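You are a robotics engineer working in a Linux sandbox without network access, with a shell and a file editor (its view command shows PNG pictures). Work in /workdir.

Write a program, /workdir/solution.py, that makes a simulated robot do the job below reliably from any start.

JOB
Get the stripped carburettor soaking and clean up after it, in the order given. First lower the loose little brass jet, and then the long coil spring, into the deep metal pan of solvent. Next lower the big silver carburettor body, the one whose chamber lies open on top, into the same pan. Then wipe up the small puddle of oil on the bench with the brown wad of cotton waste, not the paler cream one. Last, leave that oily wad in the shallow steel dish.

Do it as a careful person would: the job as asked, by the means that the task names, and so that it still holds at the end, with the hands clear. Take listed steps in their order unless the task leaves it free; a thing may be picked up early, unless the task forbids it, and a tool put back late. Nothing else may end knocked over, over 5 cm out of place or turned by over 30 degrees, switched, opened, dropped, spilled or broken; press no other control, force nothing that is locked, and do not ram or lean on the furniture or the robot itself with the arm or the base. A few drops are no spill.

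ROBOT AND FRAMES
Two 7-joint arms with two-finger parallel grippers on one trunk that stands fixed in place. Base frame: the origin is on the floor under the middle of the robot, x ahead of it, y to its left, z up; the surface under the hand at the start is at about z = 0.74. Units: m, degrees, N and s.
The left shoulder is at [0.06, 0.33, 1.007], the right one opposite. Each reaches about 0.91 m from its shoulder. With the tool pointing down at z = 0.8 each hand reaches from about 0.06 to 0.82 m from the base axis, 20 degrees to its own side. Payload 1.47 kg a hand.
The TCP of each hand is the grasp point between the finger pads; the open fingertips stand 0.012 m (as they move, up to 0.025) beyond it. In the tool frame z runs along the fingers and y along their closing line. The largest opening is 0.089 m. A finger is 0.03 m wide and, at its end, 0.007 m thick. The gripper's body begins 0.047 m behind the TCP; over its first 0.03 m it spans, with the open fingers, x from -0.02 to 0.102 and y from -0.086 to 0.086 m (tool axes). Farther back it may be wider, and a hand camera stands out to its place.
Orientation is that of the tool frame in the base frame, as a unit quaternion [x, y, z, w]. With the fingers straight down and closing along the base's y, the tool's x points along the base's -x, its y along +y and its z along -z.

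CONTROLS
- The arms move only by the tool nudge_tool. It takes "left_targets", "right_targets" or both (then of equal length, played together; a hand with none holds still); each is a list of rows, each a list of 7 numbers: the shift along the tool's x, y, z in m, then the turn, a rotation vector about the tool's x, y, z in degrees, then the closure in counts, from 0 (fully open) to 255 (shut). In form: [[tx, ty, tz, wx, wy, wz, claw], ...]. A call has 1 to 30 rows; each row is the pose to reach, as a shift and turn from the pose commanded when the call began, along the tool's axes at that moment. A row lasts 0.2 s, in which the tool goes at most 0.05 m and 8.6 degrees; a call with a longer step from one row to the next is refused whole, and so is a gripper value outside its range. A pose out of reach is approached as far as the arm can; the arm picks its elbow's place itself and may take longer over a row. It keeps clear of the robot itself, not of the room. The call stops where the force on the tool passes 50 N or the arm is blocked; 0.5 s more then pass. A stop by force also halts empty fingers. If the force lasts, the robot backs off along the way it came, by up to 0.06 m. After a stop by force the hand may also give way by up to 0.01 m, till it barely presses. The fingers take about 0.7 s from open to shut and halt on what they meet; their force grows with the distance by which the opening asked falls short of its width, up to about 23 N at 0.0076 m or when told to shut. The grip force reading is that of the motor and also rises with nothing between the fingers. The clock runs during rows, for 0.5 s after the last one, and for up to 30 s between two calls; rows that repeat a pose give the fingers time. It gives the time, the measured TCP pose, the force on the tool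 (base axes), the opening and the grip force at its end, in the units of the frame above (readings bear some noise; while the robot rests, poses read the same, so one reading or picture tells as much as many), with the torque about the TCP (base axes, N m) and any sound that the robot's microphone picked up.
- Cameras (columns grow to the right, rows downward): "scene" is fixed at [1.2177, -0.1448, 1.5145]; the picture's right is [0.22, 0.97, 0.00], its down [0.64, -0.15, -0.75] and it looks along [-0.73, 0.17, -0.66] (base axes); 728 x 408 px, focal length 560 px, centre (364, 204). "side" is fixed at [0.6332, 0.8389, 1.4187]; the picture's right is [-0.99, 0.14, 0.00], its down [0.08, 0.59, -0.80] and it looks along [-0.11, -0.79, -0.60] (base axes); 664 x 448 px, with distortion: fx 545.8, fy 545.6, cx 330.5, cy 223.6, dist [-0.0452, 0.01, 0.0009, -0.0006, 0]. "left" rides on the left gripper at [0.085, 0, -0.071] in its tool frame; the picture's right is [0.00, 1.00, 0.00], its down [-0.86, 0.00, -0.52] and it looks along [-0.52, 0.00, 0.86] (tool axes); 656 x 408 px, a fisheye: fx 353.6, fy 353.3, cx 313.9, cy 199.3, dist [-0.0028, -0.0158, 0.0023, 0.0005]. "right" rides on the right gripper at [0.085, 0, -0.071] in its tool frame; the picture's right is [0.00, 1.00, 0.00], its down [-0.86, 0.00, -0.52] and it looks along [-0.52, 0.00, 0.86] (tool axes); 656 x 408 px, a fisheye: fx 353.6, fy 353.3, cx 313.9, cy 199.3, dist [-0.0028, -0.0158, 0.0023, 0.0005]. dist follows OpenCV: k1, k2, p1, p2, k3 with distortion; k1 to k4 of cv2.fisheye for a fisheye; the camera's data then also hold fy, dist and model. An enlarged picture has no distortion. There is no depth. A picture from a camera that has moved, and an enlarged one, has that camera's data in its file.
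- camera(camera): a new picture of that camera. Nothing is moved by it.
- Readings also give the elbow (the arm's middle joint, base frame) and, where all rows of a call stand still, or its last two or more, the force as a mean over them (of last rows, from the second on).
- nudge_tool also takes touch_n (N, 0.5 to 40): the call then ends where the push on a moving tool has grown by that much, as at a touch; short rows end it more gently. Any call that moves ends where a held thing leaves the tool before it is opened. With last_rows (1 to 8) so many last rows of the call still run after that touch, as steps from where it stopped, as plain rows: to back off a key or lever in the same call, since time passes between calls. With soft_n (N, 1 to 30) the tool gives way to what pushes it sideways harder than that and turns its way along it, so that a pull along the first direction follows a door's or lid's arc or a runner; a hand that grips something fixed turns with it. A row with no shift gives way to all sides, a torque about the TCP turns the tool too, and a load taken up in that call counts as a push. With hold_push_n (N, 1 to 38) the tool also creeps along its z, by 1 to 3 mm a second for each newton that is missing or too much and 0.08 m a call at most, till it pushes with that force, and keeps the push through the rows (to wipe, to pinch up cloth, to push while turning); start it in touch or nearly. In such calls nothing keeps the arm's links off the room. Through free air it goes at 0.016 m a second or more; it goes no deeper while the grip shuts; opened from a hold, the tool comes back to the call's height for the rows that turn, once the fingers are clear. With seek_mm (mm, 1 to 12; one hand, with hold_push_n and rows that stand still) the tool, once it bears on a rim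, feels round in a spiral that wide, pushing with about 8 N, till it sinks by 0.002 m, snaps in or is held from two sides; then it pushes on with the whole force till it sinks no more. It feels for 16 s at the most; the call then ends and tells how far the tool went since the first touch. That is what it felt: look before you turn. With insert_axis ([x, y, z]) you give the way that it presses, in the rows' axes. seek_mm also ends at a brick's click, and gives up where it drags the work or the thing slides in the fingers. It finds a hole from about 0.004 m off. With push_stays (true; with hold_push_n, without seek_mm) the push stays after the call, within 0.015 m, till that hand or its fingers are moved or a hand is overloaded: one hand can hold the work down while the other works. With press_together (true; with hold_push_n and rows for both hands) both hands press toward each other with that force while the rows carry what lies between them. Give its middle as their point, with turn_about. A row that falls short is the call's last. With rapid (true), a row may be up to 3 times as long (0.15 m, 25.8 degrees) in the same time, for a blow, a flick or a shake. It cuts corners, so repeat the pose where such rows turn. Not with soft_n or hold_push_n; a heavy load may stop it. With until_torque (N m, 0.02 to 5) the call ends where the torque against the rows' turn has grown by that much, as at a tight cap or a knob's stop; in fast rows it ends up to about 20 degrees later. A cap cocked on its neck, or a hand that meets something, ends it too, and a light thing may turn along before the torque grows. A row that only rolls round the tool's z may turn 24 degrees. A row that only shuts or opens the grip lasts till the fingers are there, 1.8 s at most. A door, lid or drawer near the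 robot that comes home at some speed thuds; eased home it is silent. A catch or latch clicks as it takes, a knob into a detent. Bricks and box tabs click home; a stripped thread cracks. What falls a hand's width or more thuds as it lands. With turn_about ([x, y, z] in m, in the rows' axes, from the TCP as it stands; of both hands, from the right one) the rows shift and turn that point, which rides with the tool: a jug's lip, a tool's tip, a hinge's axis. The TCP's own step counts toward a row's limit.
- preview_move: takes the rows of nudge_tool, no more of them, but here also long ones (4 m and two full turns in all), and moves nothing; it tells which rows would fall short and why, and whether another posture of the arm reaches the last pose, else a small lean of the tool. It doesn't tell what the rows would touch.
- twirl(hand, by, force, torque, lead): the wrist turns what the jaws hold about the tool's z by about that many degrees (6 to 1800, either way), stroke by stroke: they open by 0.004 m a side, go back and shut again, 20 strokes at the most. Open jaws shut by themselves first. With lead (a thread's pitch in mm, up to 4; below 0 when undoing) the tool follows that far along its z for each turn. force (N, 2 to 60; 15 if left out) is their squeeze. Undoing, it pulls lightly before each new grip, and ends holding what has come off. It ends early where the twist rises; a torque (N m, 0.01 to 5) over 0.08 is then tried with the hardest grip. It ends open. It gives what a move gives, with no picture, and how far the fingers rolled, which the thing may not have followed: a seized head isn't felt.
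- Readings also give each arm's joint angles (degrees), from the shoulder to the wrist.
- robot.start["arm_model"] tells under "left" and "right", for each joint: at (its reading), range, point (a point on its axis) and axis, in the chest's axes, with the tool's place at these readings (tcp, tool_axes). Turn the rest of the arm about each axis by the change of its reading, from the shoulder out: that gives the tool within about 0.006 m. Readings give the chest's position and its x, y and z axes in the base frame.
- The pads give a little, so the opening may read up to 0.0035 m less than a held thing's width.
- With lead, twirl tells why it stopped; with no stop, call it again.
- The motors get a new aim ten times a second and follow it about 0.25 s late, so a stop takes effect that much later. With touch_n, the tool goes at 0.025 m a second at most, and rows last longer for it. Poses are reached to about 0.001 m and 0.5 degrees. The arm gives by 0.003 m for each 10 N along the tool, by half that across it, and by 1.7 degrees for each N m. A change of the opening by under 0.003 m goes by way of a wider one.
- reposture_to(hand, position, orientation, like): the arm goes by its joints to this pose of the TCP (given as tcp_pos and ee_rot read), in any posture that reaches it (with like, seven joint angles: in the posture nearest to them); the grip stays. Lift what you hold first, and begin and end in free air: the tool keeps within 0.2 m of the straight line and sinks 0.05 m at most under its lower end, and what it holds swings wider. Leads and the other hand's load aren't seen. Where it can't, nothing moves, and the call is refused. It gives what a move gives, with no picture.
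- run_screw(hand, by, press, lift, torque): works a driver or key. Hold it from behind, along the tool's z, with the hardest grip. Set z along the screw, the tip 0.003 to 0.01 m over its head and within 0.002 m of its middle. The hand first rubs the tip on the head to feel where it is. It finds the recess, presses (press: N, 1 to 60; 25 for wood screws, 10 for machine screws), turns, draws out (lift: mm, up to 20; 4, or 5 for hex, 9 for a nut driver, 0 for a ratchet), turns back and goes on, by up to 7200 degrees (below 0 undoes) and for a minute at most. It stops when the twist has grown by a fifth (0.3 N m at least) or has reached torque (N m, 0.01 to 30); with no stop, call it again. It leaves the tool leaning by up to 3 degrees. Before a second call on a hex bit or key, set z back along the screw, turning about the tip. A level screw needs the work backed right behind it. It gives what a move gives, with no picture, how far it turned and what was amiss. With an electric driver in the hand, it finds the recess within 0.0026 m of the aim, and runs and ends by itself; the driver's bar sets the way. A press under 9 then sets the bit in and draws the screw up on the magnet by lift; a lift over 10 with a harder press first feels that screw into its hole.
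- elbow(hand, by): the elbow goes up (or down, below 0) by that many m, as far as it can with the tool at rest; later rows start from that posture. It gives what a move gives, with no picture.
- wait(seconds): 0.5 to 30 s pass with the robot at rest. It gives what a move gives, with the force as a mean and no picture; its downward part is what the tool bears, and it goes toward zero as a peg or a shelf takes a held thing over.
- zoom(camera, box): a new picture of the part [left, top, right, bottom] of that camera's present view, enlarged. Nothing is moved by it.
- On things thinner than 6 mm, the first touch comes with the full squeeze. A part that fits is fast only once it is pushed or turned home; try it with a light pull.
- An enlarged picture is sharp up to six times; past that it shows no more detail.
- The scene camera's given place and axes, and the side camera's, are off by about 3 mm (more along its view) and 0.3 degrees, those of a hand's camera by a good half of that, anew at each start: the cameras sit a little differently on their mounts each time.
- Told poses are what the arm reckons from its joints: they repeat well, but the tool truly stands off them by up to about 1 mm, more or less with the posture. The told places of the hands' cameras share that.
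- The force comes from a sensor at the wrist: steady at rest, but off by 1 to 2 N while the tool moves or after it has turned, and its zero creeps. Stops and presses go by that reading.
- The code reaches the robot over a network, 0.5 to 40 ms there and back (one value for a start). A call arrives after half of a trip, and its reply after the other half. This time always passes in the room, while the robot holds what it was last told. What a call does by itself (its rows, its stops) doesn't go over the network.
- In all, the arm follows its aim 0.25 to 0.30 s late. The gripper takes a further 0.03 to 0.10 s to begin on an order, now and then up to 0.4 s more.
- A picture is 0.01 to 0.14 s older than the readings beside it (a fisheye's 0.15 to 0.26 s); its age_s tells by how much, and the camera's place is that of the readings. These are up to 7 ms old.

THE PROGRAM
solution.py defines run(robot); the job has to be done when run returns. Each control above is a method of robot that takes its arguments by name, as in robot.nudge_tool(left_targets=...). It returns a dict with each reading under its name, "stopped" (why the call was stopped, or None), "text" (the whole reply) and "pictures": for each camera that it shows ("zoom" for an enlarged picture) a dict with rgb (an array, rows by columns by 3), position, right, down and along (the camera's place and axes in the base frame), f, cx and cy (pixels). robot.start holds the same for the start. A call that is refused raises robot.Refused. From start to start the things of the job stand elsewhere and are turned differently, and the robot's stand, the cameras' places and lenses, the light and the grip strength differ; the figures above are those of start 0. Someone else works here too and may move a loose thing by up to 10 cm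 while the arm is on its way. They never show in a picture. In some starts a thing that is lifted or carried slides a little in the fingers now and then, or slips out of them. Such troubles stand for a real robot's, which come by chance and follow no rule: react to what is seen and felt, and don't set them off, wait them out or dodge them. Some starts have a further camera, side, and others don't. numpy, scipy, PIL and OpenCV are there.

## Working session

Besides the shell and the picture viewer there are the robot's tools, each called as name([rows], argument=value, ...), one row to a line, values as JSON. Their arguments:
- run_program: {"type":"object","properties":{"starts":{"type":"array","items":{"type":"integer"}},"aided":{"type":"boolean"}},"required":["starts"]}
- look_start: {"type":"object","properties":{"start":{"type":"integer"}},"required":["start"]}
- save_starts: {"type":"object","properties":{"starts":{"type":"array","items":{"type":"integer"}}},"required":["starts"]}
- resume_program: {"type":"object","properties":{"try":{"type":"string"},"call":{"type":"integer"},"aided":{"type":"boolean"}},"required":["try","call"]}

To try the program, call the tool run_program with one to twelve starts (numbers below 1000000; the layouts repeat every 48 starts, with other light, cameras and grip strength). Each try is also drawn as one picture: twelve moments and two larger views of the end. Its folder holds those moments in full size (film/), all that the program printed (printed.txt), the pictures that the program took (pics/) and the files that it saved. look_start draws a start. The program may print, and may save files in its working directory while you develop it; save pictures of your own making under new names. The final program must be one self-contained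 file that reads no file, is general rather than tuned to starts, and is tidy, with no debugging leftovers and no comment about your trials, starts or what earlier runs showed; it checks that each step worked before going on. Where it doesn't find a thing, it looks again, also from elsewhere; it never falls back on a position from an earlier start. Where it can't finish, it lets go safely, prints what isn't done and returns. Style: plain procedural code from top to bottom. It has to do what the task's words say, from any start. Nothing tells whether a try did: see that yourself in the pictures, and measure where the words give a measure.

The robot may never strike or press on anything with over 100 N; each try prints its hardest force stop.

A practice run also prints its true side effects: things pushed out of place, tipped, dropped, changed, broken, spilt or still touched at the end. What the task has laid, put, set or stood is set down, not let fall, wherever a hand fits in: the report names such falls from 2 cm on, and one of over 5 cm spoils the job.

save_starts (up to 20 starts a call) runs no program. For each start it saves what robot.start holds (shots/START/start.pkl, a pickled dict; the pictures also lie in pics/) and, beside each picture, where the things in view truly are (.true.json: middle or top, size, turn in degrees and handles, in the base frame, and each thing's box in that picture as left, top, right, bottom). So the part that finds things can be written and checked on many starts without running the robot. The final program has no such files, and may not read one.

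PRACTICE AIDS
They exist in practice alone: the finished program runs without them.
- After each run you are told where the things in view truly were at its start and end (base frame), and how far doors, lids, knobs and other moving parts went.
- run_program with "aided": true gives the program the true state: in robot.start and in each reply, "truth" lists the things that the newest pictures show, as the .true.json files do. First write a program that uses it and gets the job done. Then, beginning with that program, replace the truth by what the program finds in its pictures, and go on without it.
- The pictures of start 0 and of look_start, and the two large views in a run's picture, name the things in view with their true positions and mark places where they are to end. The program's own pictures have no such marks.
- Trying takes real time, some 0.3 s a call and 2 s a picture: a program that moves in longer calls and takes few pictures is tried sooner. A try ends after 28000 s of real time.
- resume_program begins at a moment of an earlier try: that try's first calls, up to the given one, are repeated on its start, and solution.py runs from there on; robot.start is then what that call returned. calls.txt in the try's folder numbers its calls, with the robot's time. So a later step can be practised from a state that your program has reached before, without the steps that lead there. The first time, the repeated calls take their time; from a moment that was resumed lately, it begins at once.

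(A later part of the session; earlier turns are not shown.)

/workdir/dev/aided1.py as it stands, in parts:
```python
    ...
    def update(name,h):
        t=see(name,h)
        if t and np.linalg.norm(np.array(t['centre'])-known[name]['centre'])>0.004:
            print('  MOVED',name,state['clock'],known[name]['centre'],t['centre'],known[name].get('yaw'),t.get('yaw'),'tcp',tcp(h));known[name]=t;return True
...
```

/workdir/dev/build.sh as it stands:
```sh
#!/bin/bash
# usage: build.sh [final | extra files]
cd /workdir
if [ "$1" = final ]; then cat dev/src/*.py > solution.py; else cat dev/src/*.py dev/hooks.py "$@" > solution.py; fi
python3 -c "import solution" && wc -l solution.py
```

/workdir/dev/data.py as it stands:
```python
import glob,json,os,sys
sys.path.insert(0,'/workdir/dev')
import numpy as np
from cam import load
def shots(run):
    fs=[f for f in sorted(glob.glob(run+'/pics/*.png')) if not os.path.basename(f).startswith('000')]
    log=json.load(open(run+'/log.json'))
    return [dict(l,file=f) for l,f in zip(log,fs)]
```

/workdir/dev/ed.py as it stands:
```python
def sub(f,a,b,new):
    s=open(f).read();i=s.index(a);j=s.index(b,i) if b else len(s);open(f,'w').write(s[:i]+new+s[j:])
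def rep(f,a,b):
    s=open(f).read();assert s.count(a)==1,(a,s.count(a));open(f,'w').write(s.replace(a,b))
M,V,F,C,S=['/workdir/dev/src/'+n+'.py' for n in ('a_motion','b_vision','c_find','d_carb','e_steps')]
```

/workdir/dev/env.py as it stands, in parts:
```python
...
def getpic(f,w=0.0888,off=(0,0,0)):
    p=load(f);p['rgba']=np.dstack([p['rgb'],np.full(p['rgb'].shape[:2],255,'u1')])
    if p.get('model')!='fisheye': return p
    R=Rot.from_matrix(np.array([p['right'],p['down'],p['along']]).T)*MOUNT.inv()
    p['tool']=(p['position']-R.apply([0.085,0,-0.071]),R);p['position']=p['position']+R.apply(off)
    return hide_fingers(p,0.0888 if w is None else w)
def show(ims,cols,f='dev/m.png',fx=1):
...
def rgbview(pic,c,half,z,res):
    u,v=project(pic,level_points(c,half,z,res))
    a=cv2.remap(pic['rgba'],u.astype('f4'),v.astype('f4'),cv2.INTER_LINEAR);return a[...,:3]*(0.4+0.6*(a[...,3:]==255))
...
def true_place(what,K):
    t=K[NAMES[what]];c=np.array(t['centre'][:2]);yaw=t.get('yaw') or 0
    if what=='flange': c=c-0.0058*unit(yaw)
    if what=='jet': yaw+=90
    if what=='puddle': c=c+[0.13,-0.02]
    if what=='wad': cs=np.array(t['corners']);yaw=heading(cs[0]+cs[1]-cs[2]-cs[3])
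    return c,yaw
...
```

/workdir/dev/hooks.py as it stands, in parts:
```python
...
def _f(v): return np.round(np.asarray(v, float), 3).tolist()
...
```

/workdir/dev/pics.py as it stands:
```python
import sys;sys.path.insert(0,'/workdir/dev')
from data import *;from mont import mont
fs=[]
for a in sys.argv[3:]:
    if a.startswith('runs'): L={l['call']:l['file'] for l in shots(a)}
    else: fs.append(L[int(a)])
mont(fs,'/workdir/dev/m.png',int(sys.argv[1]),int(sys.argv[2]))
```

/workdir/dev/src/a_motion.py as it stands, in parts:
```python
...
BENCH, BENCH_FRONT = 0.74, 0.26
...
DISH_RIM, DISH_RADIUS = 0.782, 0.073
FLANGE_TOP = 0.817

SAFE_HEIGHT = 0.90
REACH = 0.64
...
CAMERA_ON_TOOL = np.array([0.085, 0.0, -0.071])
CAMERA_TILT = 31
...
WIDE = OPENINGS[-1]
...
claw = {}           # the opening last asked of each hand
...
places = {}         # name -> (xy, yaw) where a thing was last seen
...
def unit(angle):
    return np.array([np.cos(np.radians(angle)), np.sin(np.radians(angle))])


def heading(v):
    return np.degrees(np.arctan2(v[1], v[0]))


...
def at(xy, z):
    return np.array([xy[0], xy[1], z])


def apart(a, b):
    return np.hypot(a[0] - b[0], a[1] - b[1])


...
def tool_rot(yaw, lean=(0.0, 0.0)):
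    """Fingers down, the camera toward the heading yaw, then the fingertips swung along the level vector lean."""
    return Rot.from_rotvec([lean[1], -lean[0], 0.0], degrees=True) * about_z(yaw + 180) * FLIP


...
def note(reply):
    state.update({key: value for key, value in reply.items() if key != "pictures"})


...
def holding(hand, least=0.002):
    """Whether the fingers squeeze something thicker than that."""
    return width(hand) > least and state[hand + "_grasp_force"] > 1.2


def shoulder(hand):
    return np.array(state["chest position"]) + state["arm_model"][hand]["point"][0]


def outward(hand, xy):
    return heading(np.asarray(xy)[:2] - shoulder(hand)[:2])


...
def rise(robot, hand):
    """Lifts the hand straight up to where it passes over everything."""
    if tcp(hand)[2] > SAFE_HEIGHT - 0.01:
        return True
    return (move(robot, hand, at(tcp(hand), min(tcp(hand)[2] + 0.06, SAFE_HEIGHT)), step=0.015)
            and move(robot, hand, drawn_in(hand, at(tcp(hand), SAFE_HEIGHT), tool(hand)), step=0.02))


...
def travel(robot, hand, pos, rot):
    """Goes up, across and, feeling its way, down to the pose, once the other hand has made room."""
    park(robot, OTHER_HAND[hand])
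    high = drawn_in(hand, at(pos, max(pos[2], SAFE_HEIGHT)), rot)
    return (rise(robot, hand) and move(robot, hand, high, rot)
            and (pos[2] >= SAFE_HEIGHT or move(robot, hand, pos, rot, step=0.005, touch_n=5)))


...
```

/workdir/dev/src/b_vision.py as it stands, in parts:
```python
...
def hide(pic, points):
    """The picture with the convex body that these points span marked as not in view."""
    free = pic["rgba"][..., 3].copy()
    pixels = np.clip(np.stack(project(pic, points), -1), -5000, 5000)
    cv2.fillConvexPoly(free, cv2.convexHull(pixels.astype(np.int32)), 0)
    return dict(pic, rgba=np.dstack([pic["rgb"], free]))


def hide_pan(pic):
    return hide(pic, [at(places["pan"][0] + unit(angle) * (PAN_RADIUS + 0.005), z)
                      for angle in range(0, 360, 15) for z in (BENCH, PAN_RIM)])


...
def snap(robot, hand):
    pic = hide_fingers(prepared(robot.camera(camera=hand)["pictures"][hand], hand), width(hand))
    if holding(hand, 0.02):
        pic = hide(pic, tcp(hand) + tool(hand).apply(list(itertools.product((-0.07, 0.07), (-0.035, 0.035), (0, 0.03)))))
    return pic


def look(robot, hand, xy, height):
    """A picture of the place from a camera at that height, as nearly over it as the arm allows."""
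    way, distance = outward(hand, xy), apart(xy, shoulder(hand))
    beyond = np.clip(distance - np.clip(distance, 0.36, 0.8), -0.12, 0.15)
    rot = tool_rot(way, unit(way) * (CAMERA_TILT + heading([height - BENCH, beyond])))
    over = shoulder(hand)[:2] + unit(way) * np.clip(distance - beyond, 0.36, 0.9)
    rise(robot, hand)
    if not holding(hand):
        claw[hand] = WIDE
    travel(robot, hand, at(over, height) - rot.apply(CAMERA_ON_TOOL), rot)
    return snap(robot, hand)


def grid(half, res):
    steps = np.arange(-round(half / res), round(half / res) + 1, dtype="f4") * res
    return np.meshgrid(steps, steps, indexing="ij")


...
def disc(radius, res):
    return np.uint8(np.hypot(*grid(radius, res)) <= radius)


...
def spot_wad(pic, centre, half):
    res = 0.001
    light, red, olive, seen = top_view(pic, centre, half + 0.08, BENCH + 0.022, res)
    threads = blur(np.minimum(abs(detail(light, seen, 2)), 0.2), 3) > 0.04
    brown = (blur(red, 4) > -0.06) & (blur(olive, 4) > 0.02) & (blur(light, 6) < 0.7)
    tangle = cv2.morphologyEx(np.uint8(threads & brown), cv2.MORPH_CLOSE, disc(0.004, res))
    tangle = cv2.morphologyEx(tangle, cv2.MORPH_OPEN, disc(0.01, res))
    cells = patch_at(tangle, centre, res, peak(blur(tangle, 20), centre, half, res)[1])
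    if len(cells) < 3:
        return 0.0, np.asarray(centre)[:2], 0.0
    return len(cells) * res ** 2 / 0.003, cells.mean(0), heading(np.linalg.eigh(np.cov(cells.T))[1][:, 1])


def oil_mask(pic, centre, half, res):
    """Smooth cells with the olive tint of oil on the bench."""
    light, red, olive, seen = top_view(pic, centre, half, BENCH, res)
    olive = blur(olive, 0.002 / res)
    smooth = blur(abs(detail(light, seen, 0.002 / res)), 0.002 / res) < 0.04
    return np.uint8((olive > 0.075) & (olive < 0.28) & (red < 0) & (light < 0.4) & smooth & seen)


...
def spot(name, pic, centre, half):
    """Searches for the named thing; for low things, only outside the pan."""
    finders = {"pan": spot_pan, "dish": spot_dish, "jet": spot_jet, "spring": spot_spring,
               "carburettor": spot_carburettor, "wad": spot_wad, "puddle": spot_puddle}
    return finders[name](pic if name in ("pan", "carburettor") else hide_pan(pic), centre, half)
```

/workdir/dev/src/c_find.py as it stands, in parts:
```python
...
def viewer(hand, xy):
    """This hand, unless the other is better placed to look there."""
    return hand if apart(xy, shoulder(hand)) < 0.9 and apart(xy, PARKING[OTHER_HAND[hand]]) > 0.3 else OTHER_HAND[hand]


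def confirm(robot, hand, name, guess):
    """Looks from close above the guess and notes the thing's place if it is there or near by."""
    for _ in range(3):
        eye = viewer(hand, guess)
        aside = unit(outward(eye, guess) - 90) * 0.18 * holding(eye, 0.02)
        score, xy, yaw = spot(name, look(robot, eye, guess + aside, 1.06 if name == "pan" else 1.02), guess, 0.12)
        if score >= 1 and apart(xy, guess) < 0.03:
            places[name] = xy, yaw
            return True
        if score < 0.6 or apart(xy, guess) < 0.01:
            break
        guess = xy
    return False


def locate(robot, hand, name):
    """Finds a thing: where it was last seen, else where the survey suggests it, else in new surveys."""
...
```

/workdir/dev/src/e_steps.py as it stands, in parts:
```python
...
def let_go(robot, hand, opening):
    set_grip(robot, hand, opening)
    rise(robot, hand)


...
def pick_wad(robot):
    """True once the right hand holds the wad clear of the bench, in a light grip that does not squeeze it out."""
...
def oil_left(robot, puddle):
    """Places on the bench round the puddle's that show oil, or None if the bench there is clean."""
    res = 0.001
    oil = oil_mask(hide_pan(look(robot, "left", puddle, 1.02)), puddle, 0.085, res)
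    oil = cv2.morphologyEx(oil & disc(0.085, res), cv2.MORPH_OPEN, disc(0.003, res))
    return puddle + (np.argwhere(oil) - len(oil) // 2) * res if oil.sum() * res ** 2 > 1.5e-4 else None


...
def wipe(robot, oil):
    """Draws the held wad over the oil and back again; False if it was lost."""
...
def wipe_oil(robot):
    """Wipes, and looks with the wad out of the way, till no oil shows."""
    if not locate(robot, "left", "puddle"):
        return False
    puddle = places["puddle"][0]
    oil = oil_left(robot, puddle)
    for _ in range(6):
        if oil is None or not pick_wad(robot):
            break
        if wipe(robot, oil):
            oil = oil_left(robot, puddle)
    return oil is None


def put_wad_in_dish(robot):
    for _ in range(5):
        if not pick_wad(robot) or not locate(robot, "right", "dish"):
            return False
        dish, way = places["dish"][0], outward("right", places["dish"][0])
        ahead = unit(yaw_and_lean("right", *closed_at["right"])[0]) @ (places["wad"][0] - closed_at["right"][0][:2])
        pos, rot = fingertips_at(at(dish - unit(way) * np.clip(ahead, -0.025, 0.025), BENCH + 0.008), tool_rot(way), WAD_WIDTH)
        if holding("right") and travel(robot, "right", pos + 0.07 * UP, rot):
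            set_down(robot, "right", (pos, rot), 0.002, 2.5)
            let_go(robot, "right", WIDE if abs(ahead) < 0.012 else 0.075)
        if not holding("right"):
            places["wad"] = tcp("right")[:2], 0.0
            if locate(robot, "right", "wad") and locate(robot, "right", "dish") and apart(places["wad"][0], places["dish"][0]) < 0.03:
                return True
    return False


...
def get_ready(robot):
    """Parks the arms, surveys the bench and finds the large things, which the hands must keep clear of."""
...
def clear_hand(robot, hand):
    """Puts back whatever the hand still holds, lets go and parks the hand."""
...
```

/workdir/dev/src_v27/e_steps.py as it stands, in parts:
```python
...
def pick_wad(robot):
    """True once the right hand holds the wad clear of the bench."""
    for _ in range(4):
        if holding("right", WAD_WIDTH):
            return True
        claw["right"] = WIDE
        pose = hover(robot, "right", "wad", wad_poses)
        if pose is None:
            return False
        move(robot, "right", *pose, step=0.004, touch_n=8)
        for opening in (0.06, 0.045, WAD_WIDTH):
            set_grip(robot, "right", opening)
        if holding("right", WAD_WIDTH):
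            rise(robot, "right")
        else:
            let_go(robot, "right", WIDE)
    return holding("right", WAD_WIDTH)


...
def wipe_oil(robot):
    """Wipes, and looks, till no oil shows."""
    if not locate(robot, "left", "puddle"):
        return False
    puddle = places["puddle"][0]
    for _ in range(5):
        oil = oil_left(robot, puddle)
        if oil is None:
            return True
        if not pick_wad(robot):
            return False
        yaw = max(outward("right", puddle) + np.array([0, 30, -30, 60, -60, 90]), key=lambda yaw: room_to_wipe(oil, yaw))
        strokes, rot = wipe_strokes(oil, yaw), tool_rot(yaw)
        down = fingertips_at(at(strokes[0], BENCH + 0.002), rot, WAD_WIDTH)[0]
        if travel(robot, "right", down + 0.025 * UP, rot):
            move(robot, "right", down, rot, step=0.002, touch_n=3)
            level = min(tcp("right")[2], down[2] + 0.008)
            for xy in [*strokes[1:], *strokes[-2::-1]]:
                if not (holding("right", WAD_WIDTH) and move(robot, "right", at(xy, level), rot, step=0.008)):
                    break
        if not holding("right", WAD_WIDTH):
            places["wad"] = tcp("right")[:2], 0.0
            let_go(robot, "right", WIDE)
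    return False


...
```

run_program(starts=[1,3], aided=true)

```text
start 1: the program ran to its end; ended at 641 s after 407 calls; force stops 0; side effects: none; picture: runs/033_start1/film.png
truly, at the start (base frame, m): main jet middle [0.396, -0.01, 0.743], turned -90.0 degrees; wash pan middle [0.609, 0.39, 0.791], turned -37.0 degrees; slide spring middle [0.371, 0.254, 0.748], turned 46.0 degrees; stripped carburettor middle [0.532, 0.123, 0.785], turned 53.0 degrees; oily cotton waste middle [0.717, -0.084, 0.756]; steel parts dish middle [0.366, -0.214, 0.761], turned 142.0 degrees; choke knob middle [0.565, 0.091, 0.793], slid to 0.0 (shut 0.0, open 0.013); idle screw middle [0.574, 0.139, 0.819], turned to 180.0 degrees (shut 0.0, open 540.0); throttle lever middle [0.574, 0.123, 0.787], turned to -0.0 degrees (shut 0.0, open 75.0)
truly, at the end (base frame, m): main jet middle [0.396, -0.01, 0.743], turned -90.0 degrees; wash pan middle [0.609, 0.39, 0.791], turned -37.0 degrees; slide spring middle [0.371, 0.254, 0.748], turned 46.0 degrees; stripped carburettor middle [0.532, 0.123, 0.785], turned 53.0 degrees; oily cotton waste middle [0.352, -0.219, 0.771]; steel parts dish middle [0.347, -0.221, 0.761], turned 137.0 degrees; pebble middle [0.562, 0.597, 0.742], turned -40.0 degrees; fallen leaf middle [0.305, 0.692, 0.742], turned -125.0 degrees; sweet wrapper middle [0.583, 0.609, 0.74], its own corners [[0.561, 0.606, 0.74], [0.599, 0.595, 0.74], [0.605, 0.612, 0.74], [0.566, 0.624, 0.74]], 100% lying open; fallen leaf middle [0.37, 0.78, 0.742], turned 153.0 degrees; big screwdriver middle [0.657, -0.311, 0.753], turned 33.0 degrees; choke knob middle [0.565, 0.091, 0.793], slid to 0.0 (shut 0.0, open 0.013); pilot jet middle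 [0.537, 0.129, 0.823], turned 53.0 degrees; throttle lever middle [0.574, 0.123, 0.787], turned to -0.0 degrees (shut 0.0, open 75.0); idle screw middle [0.574, 0.139, 0.819], turned to 180.0 degrees (shut 0.0, open 540.0)
truly, parts that move: choke knob slides from 0 (shut) to 13 (open) mm: 0 at the start, 0 to 0 on the way, 0 at the end; idle screw turns from 0 (shut) to 540 (open) degrees: 180 at the start, 180 to 180 on the way, 180 at the end; throttle lever turns from 0 (shut) to 75 (open) degrees: -0 at the start, -0 to -0 on the way, -0 at the end
0.035 0 [0.071, -0.155, -0.005] seen [0.083, -0.156] True True [-0.005, -0.003, 0.011] 42 [0.366, -0.214, 0.761]
0.035 90 [0.01, 0.022, 0.021] seen [0.021, 0.029] True True [-0.003, -0.006, 0.01] 58 [0.363, -0.21, 0.761]
0.055 180 [-0.037, -0.017, 0.025] seen [-0.048, -0.022] True True [0.015, -0.002, 0.017] 56 [0.358, -0.209, 0.761]
0.055 -90 [0.029, -0.03, 0.026] seen [0.036, -0.034] True True [-0.002, -0.003, 0.009] 96 [0.338, -0.197, 0.761]
0.075 45 [0.023, -0.105, 0.012] seen [0.015, -0.104] True True [0.008, -0.001, 0.009] 65 [0.346, -0.221, 0.761]
0.1 60 [0.004, 0.125, -0.005] seen [-0.0, 0.118] True True [0.005, 0.002, 0.01] 77 [0.347, -0.221, 0.761]

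start 3: the program ran to its end; ended at 257 s after 160 calls; force stops 0; side effects: none; picture: runs/033_start3/film.png
truly, at the start (base frame, m): main jet middle [0.446, -0.06, 0.743], turned -90.0 degrees; wash pan middle [0.746, 0.246, 0.791], turned 170.0 degrees; slide spring middle [0.411, 0.134, 0.748], turned 104.0 degrees; stripped carburettor middle [0.618, 0.047, 0.785], turned 115.0 degrees; oily cotton waste middle [0.767, -0.134, 0.756]; steel parts dish middle [0.468, -0.332, 0.761], turned -46.0 degrees; idle screw middle [0.624, 0.092, 0.819], turned to 180.0 degrees (shut 0.0, open 540.0); throttle lever middle [0.637, 0.084, 0.787], turned to -0.0 degrees (shut 0.0, open 75.0); choke knob middle [0.662, 0.062, 0.793], slid to 0.0 (shut 0.0, open 0.013)
truly, at the end (base frame, m): main jet middle [0.446, -0.06, 0.743], turned -90.0 degrees; wash pan middle [0.746, 0.246, 0.791], turned 170.0 degrees; slide spring middle [0.411, 0.134, 0.748], turned 104.0 degrees; stripped carburettor middle [0.618, 0.047, 0.785], turned 115.0 degrees; oily cotton waste middle [0.436, -0.592, 0.76]; steel parts dish middle [0.468, -0.332, 0.761], turned -46.0 degrees; fallen leaf middle [0.355, 0.642, 0.742], turned -125.0 degrees; fallen leaf middle [0.42, 0.73, 0.742], turned 153.0 degrees; pebble middle [0.612, 0.547, 0.742], turned -40.0 degrees; big screwdriver middle [0.706, -0.361, 0.753], turned 33.0 degrees; sweet wrapper middle [0.633, 0.559, 0.74], its own corners [[0.611, 0.556, 0.74], [0.649, 0.545, 0.74], [0.655, 0.562, 0.74], [0.617, 0.574, 0.74]], 100% lying open
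truly, parts that move: idle screw turns from 0 (shut) to 540 (open) degrees: 180 at the start, 180 to 180 on the way, 180 at the end; throttle lever turns from 0 (shut) to 75 (open) degrees: -0 at the start, -0 to -0 on the way, -0 at the end; choke knob slides from 0 (shut) to 13 (open) mm: 0 at the start, 0 to 0 on the way, 0 at the end
0.035 0 [-0.032, -0.26, -0.001] seen [0.035, -0.0] True False [-0.032, -0.26, -0.001] 58 [0.468, -0.332, 0.761]
no pick
```

```bash
cd /workdir && for s in 1 3; do echo == $s; awk '/pick_wad/{f=1} f' runs/033_start$s/trace.txt | head -32 | cut -c1-200 | sed 's/dev_run>//'; done
```

```text
== 1
  42.9 25 pick_wad>locate>confirm>look>travel>move r [0.683, -0.094, 0.916] w 0.0888 g 0.1 F [-0.5, 0.6, 0.9] 
  44.0 26 camera right pick_wad>locate>confirm>look
  44.0   spot wad 0.12 2.69 [0.716, -0.081] 70
  44.0 27 pick_wad>hover>travel>move r [0.713, -0.082, 0.9] w 0.0888 g 0.1 F [-0.2, 0.3, 1.0] 
  46.1 28 pick_wad>hover>travel>move r [0.717, -0.082, 0.824] w 0.0888 g 0.1 F [0.1, -0.1, 0.3] 
  50.1 29 camera right pick_wad>hover
  50.1   spot wad 0.03 2.49 [0.719, -0.079] 68
  50.1 30 pick_wad>move r [0.716, -0.081, 0.764] w 0.0888 g 0.1 F [-0.1, 0.1, -0.2] 
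  53.9 31 pick_wad>set_grip r [0.716, -0.081, 0.765] w 0.0611 g 3.4 F [0.1, -0.1, 0.9] 
  55.3 32 pick_wad>set_grip r [0.716, -0.081, 0.766] w 0.0477 g 6.8 F [0.5, -0.4, 2.1] 
  57.6 33 pick_wad>set_grip r [0.716, -0.081, 0.766] w 0.0371 g 9.4 F [0.5, -0.5, 2.5] 
  59.7 34 pick_wad>rise>move r [0.716, -0.081, 0.825] w 0.0368 g 8.6 F [-0.3, -0.1, -0.4] 
  61.5 35 pick_wad>rise>move r [0.714, -0.083, 0.9] w 0.0368 g 9.0 F [-0.2, 0.2, -0.1] 
  63.0 36 travel>move r [0.398, -0.201, 0.899] w 0.0368 g 8.6 F [-0.1, -0.1, -0.1] 
  65.6 37 travel>move r [0.397, -0.202, 0.843] w 0.0368 g 8.9 F [-0.3, -0.2, -0.2] 
  68.8 38 set_down>move r [0.399, -0.201, 0.788] w 0.0376 g 8.4 F [-1.0, -0.5, 2.6] 
  71.9 39 set_down>move r [0.398, -0.202, 0.781] w 0.0376 g 7.9 F [-1.7, -0.7, 3.9] STOP stopped in row 7 (right hand): the force on the tool changed
  73.8 40 let_go>set_grip r [0.398, -0.202, 0.781] w 0.0696 g 0.5 F [-1.5, 0.3, 0.7] 
  75.4 41 let_go>rise>move r [0.398, -0.201, 0.84] w 0.0701 g 1.2 F [0.1, -0.2, -0.2] 
  77.0 42 let_go>rise>move r [0.399, -0.202, 0.9] w 0.0701 g 1.3 F [-0.3, 0.0, -0.2] 
  78.3 43 locate>confirm>look>travel>move r [0.425, -0.366, 0.915] w 0.0701 g 0.7 F [-0.2, 0.3, -0.3] 
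  80.3 44 camera right locate>confirm>look
  80.3   spot wad 0.12 6.79 [0.406, -0.338] -151
  80.3 45 locate>confirm>look>travel>move r [0.379, -0.338, 0.917] w 0.0888 g 0.1 F [-0.3, 0.0, -0.1] 
  81.6 46 camera right locate>confirm>look
  81.6   spot wad 0.12 2.14 [0.446, -0.369] 162
  81.6 47 locate>confirm>look>travel>move r [0.41, -0.365, 0.914] w 0.0888 g 0.1 F [-0.5, 0.3, -0.3] 
  82.9 48 camera right locate>confirm>look
  82.9   spot wad 0.12 1.98 [0.448, -0.371] 158
  82.9 49 locate>confirm>look>travel>move r [0.352, -0.219, 0.921] w 0.0888 g 0.0 F [-0.2, 0.0, -0.1] 
  84.8 50 camera right locate>confirm>look
  84.8   spot dish 0.12 1.47 [0.365, -0.214] 0
== 3
  42.5 25 pick_wad>locate>confirm>look>travel>move r [0.734, -0.142, 0.916] w 0.0887 g 0.1 F [-0.6, -0.4, 1.2] 
  43.7 26 camera right pick_wad>locate>confirm>look
  43.7   spot wad 0.12 2.71 [0.768, -0.131] 70
  43.7 27 pick_wad>hover>travel>move r [0.763, -0.135, 0.9] w 0.0887 g 0.0 F [-0.5, -0.9, 1.6] 
  45.8 28 pick_wad>hover>travel>move r [0.766, -0.134, 0.826] w 0.0887 g 0.0 F [0.2, -0.1, 0.0] 
  49.6 29 camera right pick_wad>hover
  49.6   spot wad 0.03 2.68 [0.769, -0.132] 70
  49.6 30 pick_wad>move r [0.765, -0.134, 0.767] w 0.0887 g 0.1 F [0.0, 0.1, -0.1] 
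  53.5 31 pick_wad>set_grip r [0.765, -0.134, 0.767] w 0.0608 g 3.0 F [0.2, -0.1, 1.2] 
  54.9 32 pick_wad>set_grip r [0.766, -0.134, 0.767] w 0.0464 g 5.3 F [0.1, 0.0, 1.7] 
  56.9 33 pick_wad>set_grip r [0.766, -0.134, 0.767] w 0.0376 g 8.8 F [0.0, -0.1, 2.3] 
  58.6 34 pick_wad>rise>move r [0.765, -0.134, 0.826] w 0.0373 g 8.6 F [0.0, -0.1, -0.2] 
  60.2 35 pick_wad>rise>move r [0.762, -0.135, 0.9] w 0.0373 g 8.7 F [-0.1, 0.0, -0.2] 
  61.8 36 travel>move r [0.502, -0.333, 0.899] w 0.0373 g 9.0 F [0.1, 0.1, -0.1] 
  64.4 37 travel>move r [0.502, -0.333, 0.843] w 0.0373 g 8.5 F [0.1, 0.0, -0.1] 
  67.5 38 set_down>move r [0.501, -0.334, 0.788] w 0.0373 g 8.1 F [-1.1, -0.4, 2.3] 
  70.8 39 set_down>move r [0.501, -0.334, 0.782] w 0.0373 g 8.7 F [-1.7, -0.5, 3.2] STOP stopped in row 5 (right hand): the force on the tool changed
  72.3 40 let_go>set_grip r [0.502, -0.334, 0.782] w 0.0697 g 1.0 F [-1.3, 0.0, 1.0] 
  73.7 41 let_go>rise>move r [0.501, -0.334, 0.842] w 0.0697 g 1.3 F [0.0, 0.1, -0.3] 
  75.3 42 let_go>rise>move r [0.502, -0.334, 0.9] w 0.0697 g 1.3 F [0.1, -0.1, -0.3] 
  76.7 43 locate>confirm>look>travel>move r [0.467, -0.5, 0.915] w 0.0697 g 0.8 F [0.1, 0.7, -0.4] 
  78.7 44 camera right locate>confirm>look
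  78.7   spot wad 0.12 7.34 [0.454, -0.474] -165
  78.7 45 locate>confirm>look>travel>move r [0.419, -0.462, 0.916] w 0.0887 g 0.0 F [0.0, 0.7, -0.4] 
  80.0 46 camera right locate>confirm>look
  80.0   spot wad 0.12 0.9 [0.477, -0.596] 103
  80.0 47 locate>confirm>look>travel>move r [0.446, -0.576, 0.915] w 0.0887 g 0.1 F [0.1, 0.8, -0.2] 
  81.5 48 camera right locate>confirm>look
  81.5   spot wad 0.12 0.88 [0.476, -0.598] 99
  81.5   spot wad 0.3 0.0 [0.402, -0.219] 0
  81.5   spot wad 0.3 2.69 [0.765, -0.135] 70
  81.5   spot wad 0.3 2.91 [0.769, -0.116] 74
```

```bash
cd /workdir && python3 dev/pics.py 2 656 runs/033_start3 46 48 && echo ok
```

```text
ok
```

View /workdir/dev/m.png

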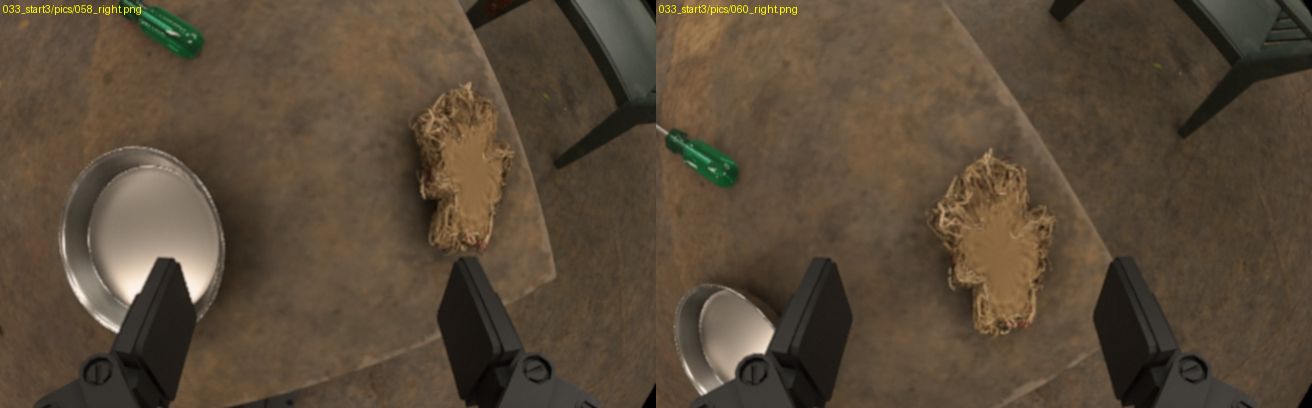

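```bash
cd /workdir && cat > /tmp/e.py <<'E'
exec(open('/workdir/dev/ed.py').read())
rep(S,'let_go(robot, "right", WIDE if abs(ahead) < 0.012 else 0.075)','let_go(robot, "right", WIDE)')
rep(S,'oil_mask(hide_pan(look(robot, "left", puddle, 1.02))','oil_mask(hide_pan(look(robot, "right", puddle, 1.02))')
rep(S,'locate(robot, "left", "puddle")','locate(robot, "right", "puddle")')
rep(S,'"""Wipes, and looks with the wad out of the way, till no oil shows."""','"""Wipes, and looks, till no oil shows."""')
rep(V,'''    tangle = cv2.morphologyEx(tangle, cv2.MORPH_OPEN, disc(0.01, res))
''','''    tangle = cv2.morphologyEx(np.uint8(ndimage.binary_fill_holes(tangle)) & brown, cv2.MORPH_OPEN, disc(0.01, res))
''')
sub(V,"def look(","def grid(",'''def look(robot, hand, xy, height):
    """A picture of the place from a camera at that height, as nearly over it as the arm and a bulky load allow."""
    rise(robot, hand)
    if not holding(hand):
        claw[hand] = WIDE
    if holding(hand, 0.02):
        xy = min((xy + unit(outward(hand, xy) + side) * 0.18 for side in (90, -90)), key=lambda aside: apart(aside, MID_BENCH))
    way, distance = outward(hand, xy), apart(xy, shoulder(hand))
    beyond = np.clip(distance - np.clip(distance, 0.36, 0.8), -0.12, 0.15)
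    rot = tool_rot(way, unit(way) * (CAMERA_TILT + heading([height - BENCH, beyond])))
    over = shoulder(hand)[:2] + unit(way) * np.clip(distance - beyond, 0.36, 0.9)
    travel(robot, hand, at(over, height) - rot.apply(CAMERA_ON_TOOL), rot)
    return snap(robot, hand)


''')
rep(M,"FLANGE_TOP = 0.817\n","FLANGE_TOP = 0.817\nMID_BENCH = np.array([0.58, -0.18])\n")
rep(F,'''        eye = viewer(hand, guess)
        aside = unit(outward(eye, guess) - 90) * 0.18 * holding(eye, 0.02)
        score, xy, yaw = spot(name, look(robot, eye, guess + aside, 1.06 if name == "pan" else 1.02), guess, 0.12)
''','''        pic = look(robot, viewer(hand, guess), guess, 1.06 if name == "pan" else 1.02)
        score, xy, yaw = spot(name, pic, guess, 0.12)
''')
E
python3 /tmp/e.py && cat > dev/t.py <<'E'
exec(open('dev/env.py').read())
for run,calls in (('runs/033_start3',(26,46,48)),('runs/033_start1',(46,48))):
  for l in shots(run):
    if l['call'] not in calls: continue
    K=l['known'];p=getpic(l['file'],l['w'],np.array(l['off']['right'])/1000);c=np.array(K['oily cotton waste']['centre'][:2])
    s,xy,y=spot_wad(p,c,0.12);print(run,l['call'],round(s,2),(xy-c).round(3),round(y),round(true_place('wad',K)[1]))
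# wad in the dish, the empty dish, and the cream wad
for run in sorted(glob.glob('runs/025_*'))[:8]:
    L=shots(run);l=L[-2];K=l['known'];p=getpic(l['file'],l['w'],np.array(l['off']['right'])/1000);c=np.array(K['oily cotton waste']['centre'][:2])
    s,xy,y=spot_wad(p,c,0.12);l=[l for l in L if 'get_ready' in l['tag'] and 'right' in l['file']][0];p=getpic(l['file'],l['w'])
    print(run,round(s,2),(xy-c).round(3),'empty dish',round(spot_wad(p,c,0.12)[0],2))
for l in shots('runs/024_start0'):
    if 'clean cotton waste' in l['known']:
        p=getpic(l['file'],l['w']);print(l['call'],l['file'],p['position'].round(2),spot_wad(p,np.array([0.51,0.96]),0.1));break
E
python3 dev/t.py
```

```text
runs/033_start3 26 2.54 [0.002 0.006] 64 66
runs/033_start3 46 0.72 [ 0.04  -0.004] 107 89
runs/033_start3 48 2.62 [ 0.002 -0.001] 158 89
runs/033_start1 46 2.0 [0.01 0.  ] 157 63
runs/033_start1 48 1.94 [ 0.011 -0.002] 158 63
runs/025_start0 2.16 [0.009 0.003] empty dish 0.0
runs/025_start1 1.72 [0.013 0.004] empty dish 0.14
runs/025_start10 1.78 [ 0.009 -0.004] empty dish 0.0
runs/025_start11 1.79 [ 0.012 -0.003] empty dish 0.0
runs/025_start12 2.09 [0.01  0.006] empty dish 0.0
runs/025_start2 2.14 [0.003 0.01 ] empty dish 0.0
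runs/025_start3 2.11 [0.015 0.002] empty dish 0.0
runs/025_start4 1.99 [0.006 0.007] empty dish 0.0
83 runs/024_start0/pics/104_left.png [0.31 0.65 1.02] (0.0, array([0.51, 0.96]), 0.0)
```

```bash
cd /workdir && cat > dev/exp14.py <<'E'


# dev only: the oil seen past the held wad, and the cream wad's score
def dev_run(robot):
    note(robot.start); claw.update(left=WIDE, right=WIDE)
    assert get_ready(robot)
    w = places['wad'][0]; cream = w + [-0.207, 1.094]
    pic = look(robot, 'left', cream, 1.02); print('cream', spot('wad', pic, cream, 0.12), known.get('clean cotton waste', {}).get('centre'))
    locate(robot, 'right', 'puddle'); pud = places['puddle'][0]
    area = lambda: (lambda o: None if o is None else (len(o), _f(o.mean(0))))(oil_left(robot, pud))
    a = area(); pick_wad(robot); b = area()
    oil = oil_left(robot, pud); wipe(robot, oil[oil[:, 0] > oil[:, 0].max() - 0.004] + [0.02, 0]); c = area()
    clear_hand(robot, 'right'); d = area()
    print(a, b, 'partly', c, d, wipe_oil(robot), put_wad_in_dish(robot), area())
E
dev/build.sh dev/exp14.py
```

```text
1252 solution.py
```

run_program(starts=[2,53,64,6], aided=true)

```text
start 2: the program ran to its end; ended at 202 s after 110 calls; force stops 0; side effects: none; picture: runs/034_start2/film.png
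truly, at the start (base frame, m): main jet middle [0.346, 0.04, 0.743], turned -90.0 degrees; wash pan middle [0.503, 0.485, 0.791], turned -163.0 degrees; slide spring middle [0.236, 0.216, 0.748], turned 60.0 degrees; stripped carburettor middle [0.69, 0.181, 0.785], turned 93.0 degrees; oily cotton waste middle [0.667, -0.034, 0.756]; steel parts dish middle [0.298, -0.125, 0.761], turned -52.0 degrees; pilot jet middle [0.689, 0.188, 0.823], turned 93.0 degrees; idle screw middle [0.712, 0.22, 0.819], turned to 180.0 degrees (shut 0.0, open 540.0); throttle lever middle [0.722, 0.208, 0.787], turned to -0.0 degrees (shut 0.0, open 75.0)
truly, at the end (base frame, m): main jet middle [0.346, 0.04, 0.743], turned -90.0 degrees; wash pan middle [0.503, 0.485, 0.791], turned -163.0 degrees; slide spring middle [0.236, 0.216, 0.748], turned 60.0 degrees; stripped carburettor middle [0.69, 0.181, 0.785], turned 93.0 degrees; oily cotton waste middle [0.3, -0.128, 0.77]; steel parts dish middle [0.298, -0.125, 0.761], turned -52.0 degrees; pebble middle [0.512, 0.647, 0.742], turned -40.0 degrees; sweet wrapper middle [0.533, 0.659, 0.74], its own corners [[0.511, 0.656, 0.74], [0.549, 0.645, 0.74], [0.555, 0.662, 0.74], [0.517, 0.674, 0.74]], 100% lying open; pilot jet middle [0.689, 0.188, 0.823], turned 93.0 degrees; fallen leaf middle [0.255, 0.742, 0.742], turned -125.0 degrees; big screwdriver middle [0.607, -0.261, 0.753], turned 33.0 degrees; idle screw middle [0.712, 0.22, 0.819], turned to 180.0 degrees (shut 0.0, open 540.0); choke knob middle [0.736, 0.177, 0.793], slid to 0.0 (shut 0.0, open 0.013); throttle lever middle [0.722, 0.208, 0.787], turned to -0.0 degrees (shut 0.0, open 75.0); fallen leaf middle [0.32, 0.83, 0.742], turned 153.0 degrees; bowl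 screw middle [0.81, 0.011, 0.743], turned 72.0 degrees
truly, parts that move: idle screw turns from 0 (shut) to 540 (open) degrees: 180 at the start, 180 to 180 on the way, 180 at the end; throttle lever turns from 0 (shut) to 75 (open) degrees: -0 at the start, -0 to -0 on the way, -0 at the end; choke knob slides from 0 (shut) to 13 (open) mm: 0 at the start, 0 to 0 on the way, 0 at the end; blow gun trigger turns from 0 (shut) to 18 (open) degrees: -0 at the start, -0 to -0 on the way, -0 at the end
cream (0.244, array([0.47735877, 1.23885801]), np.float64(-166.9960971734413)) [0.462, 1.058, 0.756]
(5888, [0.478, 0.017]) (4615, [0.47, 0.017]) partly (4523, [0.47, 0.018]) (4169, [0.469, 0.023]) True True None

start 53: the program ran to its end; ended at 212 s after 110 calls; force stops 0; side effects: none; picture: runs/034_start53/film.png
truly, at the start (base frame, m): main jet middle [0.446, -0.06, 0.743], turned -90.0 degrees; wash pan middle [0.575, 0.2, 0.791], turned -145.0 degrees; slide spring middle [0.38, 0.239, 0.748], turned 76.0 degrees; stripped carburettor middle [0.849, 0.247, 0.785], turned 70.0 degrees; oily cotton waste middle [0.767, -0.134, 0.756]; steel parts dish middle [0.482, -0.398, 0.761], turned 152.0 degrees
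truly, at the end (base frame, m): main jet middle [0.446, -0.06, 0.743], turned -90.0 degrees; wash pan middle [0.575, 0.2, 0.791], turned -145.0 degrees; slide spring middle [0.38, 0.239, 0.748], turned 76.0 degrees; stripped carburettor middle [0.849, 0.247, 0.785], turned 70.0 degrees; oily cotton waste middle [0.476, -0.391, 0.77]; steel parts dish middle [0.482, -0.398, 0.761], turned 152.0 degrees; pebble middle [0.612, 0.547, 0.742], turned -40.0 degrees; sweet wrapper middle [0.633, 0.559, 0.74], its own corners [[0.611, 0.556, 0.74], [0.649, 0.545, 0.74], [0.655, 0.562, 0.74], [0.617, 0.574, 0.74]], 100% lying open; big screwdriver middle [0.706, -0.361, 0.753], turned 33.0 degrees; bowl screw middle [0.91, -0.089, 0.743], turned 72.0 degrees; plunger nut middle [0.928, -0.064, 0.746], turned -125.0 degrees; twin float middle [0.954, -0.101, 0.749], turned -67.0 degrees; bowl screw middle [0.959, -0.045, 0.743], turned -69.0 degrees; bowl screw middle [0.954, -0.021, 0.743], turned -19.0 degrees; bowl screw middle [0.96, -0.137, 0.743], turned 9.0 degrees
truly, parts that move: idle screw turns from 0 (shut) to 540 (open) degrees: 180 at the start, 180 to 180 on the way, 180 at the end; choke knob slides from 0 (shut) to 13 (open) mm: 0 at the start, 0 to 0 on the way, 0 at the end; throttle lever turns from 0 (shut) to 75 (open) degrees: -0 at the start, -0 to -0 on the way, -0 at the end; blow gun trigger turns from 0 (shut) to 18 (open) degrees: -0 at the start, -0 to -0 on the way, -0 at the end
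cream (0.245, array([0.58021138, 1.13583877]), np.float64(-174.5779122322463)) [0.562, 0.958, 0.756]
(4323, [0.577, -0.08]) (3006, [0.578, -0.078]) partly (3300, [0.574, -0.079]) (3174, [0.575, -0.079]) True True None

start 64: the program ran to its end; ended at 207 s after 110 calls; force stops 0; side effects: none; picture: runs/034_start64/film.png
truly, at the start (base frame, m): main jet middle [0.446, -0.01, 0.743], turned -90.0 degrees; wash pan middle [0.658, 0.305, 0.791], turned -140.0 degrees; slide spring middle [0.366, 0.236, 0.748], turned 31.0 degrees; stripped carburettor middle [0.725, 0.05, 0.785], turned 7.0 degrees; oily cotton waste middle [0.767, -0.084, 0.756]; steel parts dish middle [0.461, -0.242, 0.761], turned 32.0 degrees
truly, at the end (base frame, m): main jet middle [0.446, -0.01, 0.743], turned -90.0 degrees; wash pan middle [0.658, 0.305, 0.791], turned -140.0 degrees; slide spring middle [0.366, 0.236, 0.748], turned 31.0 degrees; stripped carburettor middle [0.725, 0.05, 0.785], turned 7.0 degrees; oily cotton waste middle [0.453, -0.238, 0.77]; steel parts dish middle [0.461, -0.242, 0.761], turned 32.0 degrees; choke knob middle [0.724, 0.004, 0.793], slid to 0.0 (shut 0.0, open 0.013); pilot jet middle [0.732, 0.051, 0.823], turned 7.0 degrees; idle screw middle [0.766, 0.031, 0.819], turned to 180.0 degrees (shut 0.0, open 540.0); throttle lever middle [0.754, 0.021, 0.787], turned to -0.0 degrees (shut 0.0, open 75.0); fallen leaf middle [0.355, 0.692, 0.742], turned -125.0 degrees; fallen leaf middle [0.42, 0.78, 0.742], turned 153.0 degrees; sweet wrapper middle [0.633, 0.609, 0.74], its own corners [[0.611, 0.606, 0.74], [0.649, 0.595, 0.74], [0.655, 0.612, 0.74], [0.616, 0.624, 0.74]], 100% lying open; big screwdriver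 middle [0.707, -0.311, 0.753], turned 33.0 degrees; bowl screw middle [0.91, -0.039, 0.743], turned 72.0 degrees; plunger nut middle [0.928, -0.014, 0.746], turned -125.0 degrees
truly, parts that move: choke knob slides from 0 (shut) to 13 (open) mm: 0 at the start, 0 to 0 on the way, 0 at the end; idle screw turns from 0 (shut) to 540 (open) degrees: 180 at the start, 180 to 180 on the way, 180 at the end; throttle lever turns from 0 (shut) to 75 (open) degrees: -0 at the start, -0 to -0 on the way, -0 at the end; blow gun trigger turns from 0 (shut) to 18 (open) degrees: -0 at the start, -0 to -0 on the way, -0 at the end
cream (0.245, array([0.58021832, 1.18871521]), np.float64(-166.7861473803806)) [0.561, 1.008, 0.756]
(4284, [0.578, -0.031]) (2581, [0.57, -0.031]) partly (3269, [0.569, -0.033]) (3074, [0.568, -0.027]) True True None

start 6: the program ran to its end; ended at 212 s after 110 calls; force stops 0; side effects: none; picture: runs/034_start6/film.png
truly, at the start (base frame, m): main jet middle [0.396, 0.04, 0.743], turned -90.0 degrees; wash pan middle [0.581, 0.242, 0.791], turned 5.0 degrees; slide spring middle [0.286, 0.11, 0.748], turned -33.0 degrees; stripped carburettor middle [0.852, 0.294, 0.785], turned 88.0 degrees; oily cotton waste middle [0.717, -0.034, 0.756]; steel parts dish middle [0.344, -0.188, 0.761], turned -38.0 degrees
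truly, at the end (base frame, m): main jet middle [0.396, 0.04, 0.743], turned -90.0 degrees; wash pan middle [0.581, 0.242, 0.791], turned 5.0 degrees; slide spring middle [0.286, 0.11, 0.748], turned -33.0 degrees; stripped carburettor middle [0.852, 0.294, 0.785], turned 88.0 degrees; oily cotton waste middle [0.346, -0.189, 0.77]; steel parts dish middle [0.344, -0.188, 0.761], turned -38.0 degrees; pebble middle [0.562, 0.647, 0.742], turned -40.0 degrees; sweet wrapper middle [0.583, 0.659, 0.74], its own corners [[0.561, 0.656, 0.74], [0.599, 0.645, 0.74], [0.605, 0.662, 0.74], [0.567, 0.674, 0.74]], 100% lying open; fallen leaf middle [0.305, 0.742, 0.742], turned -125.0 degrees; big screwdriver middle [0.657, -0.261, 0.753], turned 33.0 degrees; fallen leaf middle [0.37, 0.83, 0.742], turned 153.0 degrees; bowl screw middle [0.86, 0.011, 0.743], turned 72.0 degrees; plunger nut middle [0.878, 0.036, 0.746], turned -125.0 degrees; twin float middle [0.904, -0.001, 0.749], turned -67.0 degrees; bowl screw middle [0.909, 0.055, 0.743], turned -69.0 degrees; bowl screw middle [0.91, -0.037, 0.743], turned 9.0 degrees
truly, parts that move: idle screw turns from 0 (shut) to 540 (open) degrees: 180 at the start, 180 to 180 on the way, 180 at the end; choke knob slides from 0 (shut) to 13 (open) mm: 0 at the start, 0 to 0 on the way, 0 at the end; throttle lever turns from 0 (shut) to 75 (open) degrees: -0 at the start, -0 to -0 on the way, -0 at the end; blow gun trigger turns from 0 (shut) to 18 (open) degrees: -0 at the start, -0 to -0 on the way, -0 at the end
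cream (0.2643333333333333, array([0.52694503, 1.23271102]), np.float64(-166.6171730250449)) [0.512, 1.058, 0.756]
(4173, [0.53, 0.017]) (3072, [0.522, 0.018]) partly (4194, [0.52, 0.02]) (3903, [0.52, 0.022]) True True None
```

```bash
cd /workdir && cat > dev/t.py <<'E'
exec(open('dev/env.py').read())
ims=[]
for run in sorted(glob.glob('runs/034_*')):
    L=[l for l in shots(run) if 'oil_left' in l['tag']]
    c=np.array(L[0]['known']['main jet']['centre'][:2])+[0.13,-0.02]
    for l in (L[0],L[1],L[-2]):
        p=getpic(l['file'],l['w'],np.array(l['off']['right'])/1000)
        if l['w']<0.05: p=hide(p,p['tool'][0]+p['tool'][1].apply(list(itertools.product((-0.07, 0.07), (-0.035, 0.035), (0, 0.03)))))
        im=rgbview(p,c,0.09,BENCH,0.001);ims+=[im*(120/np.median(im)),oil_mask(p,c,0.09,0.001)*255]
show(ims,6)
E
python3 dev/t.py && echo ok
```

```text
ok
```

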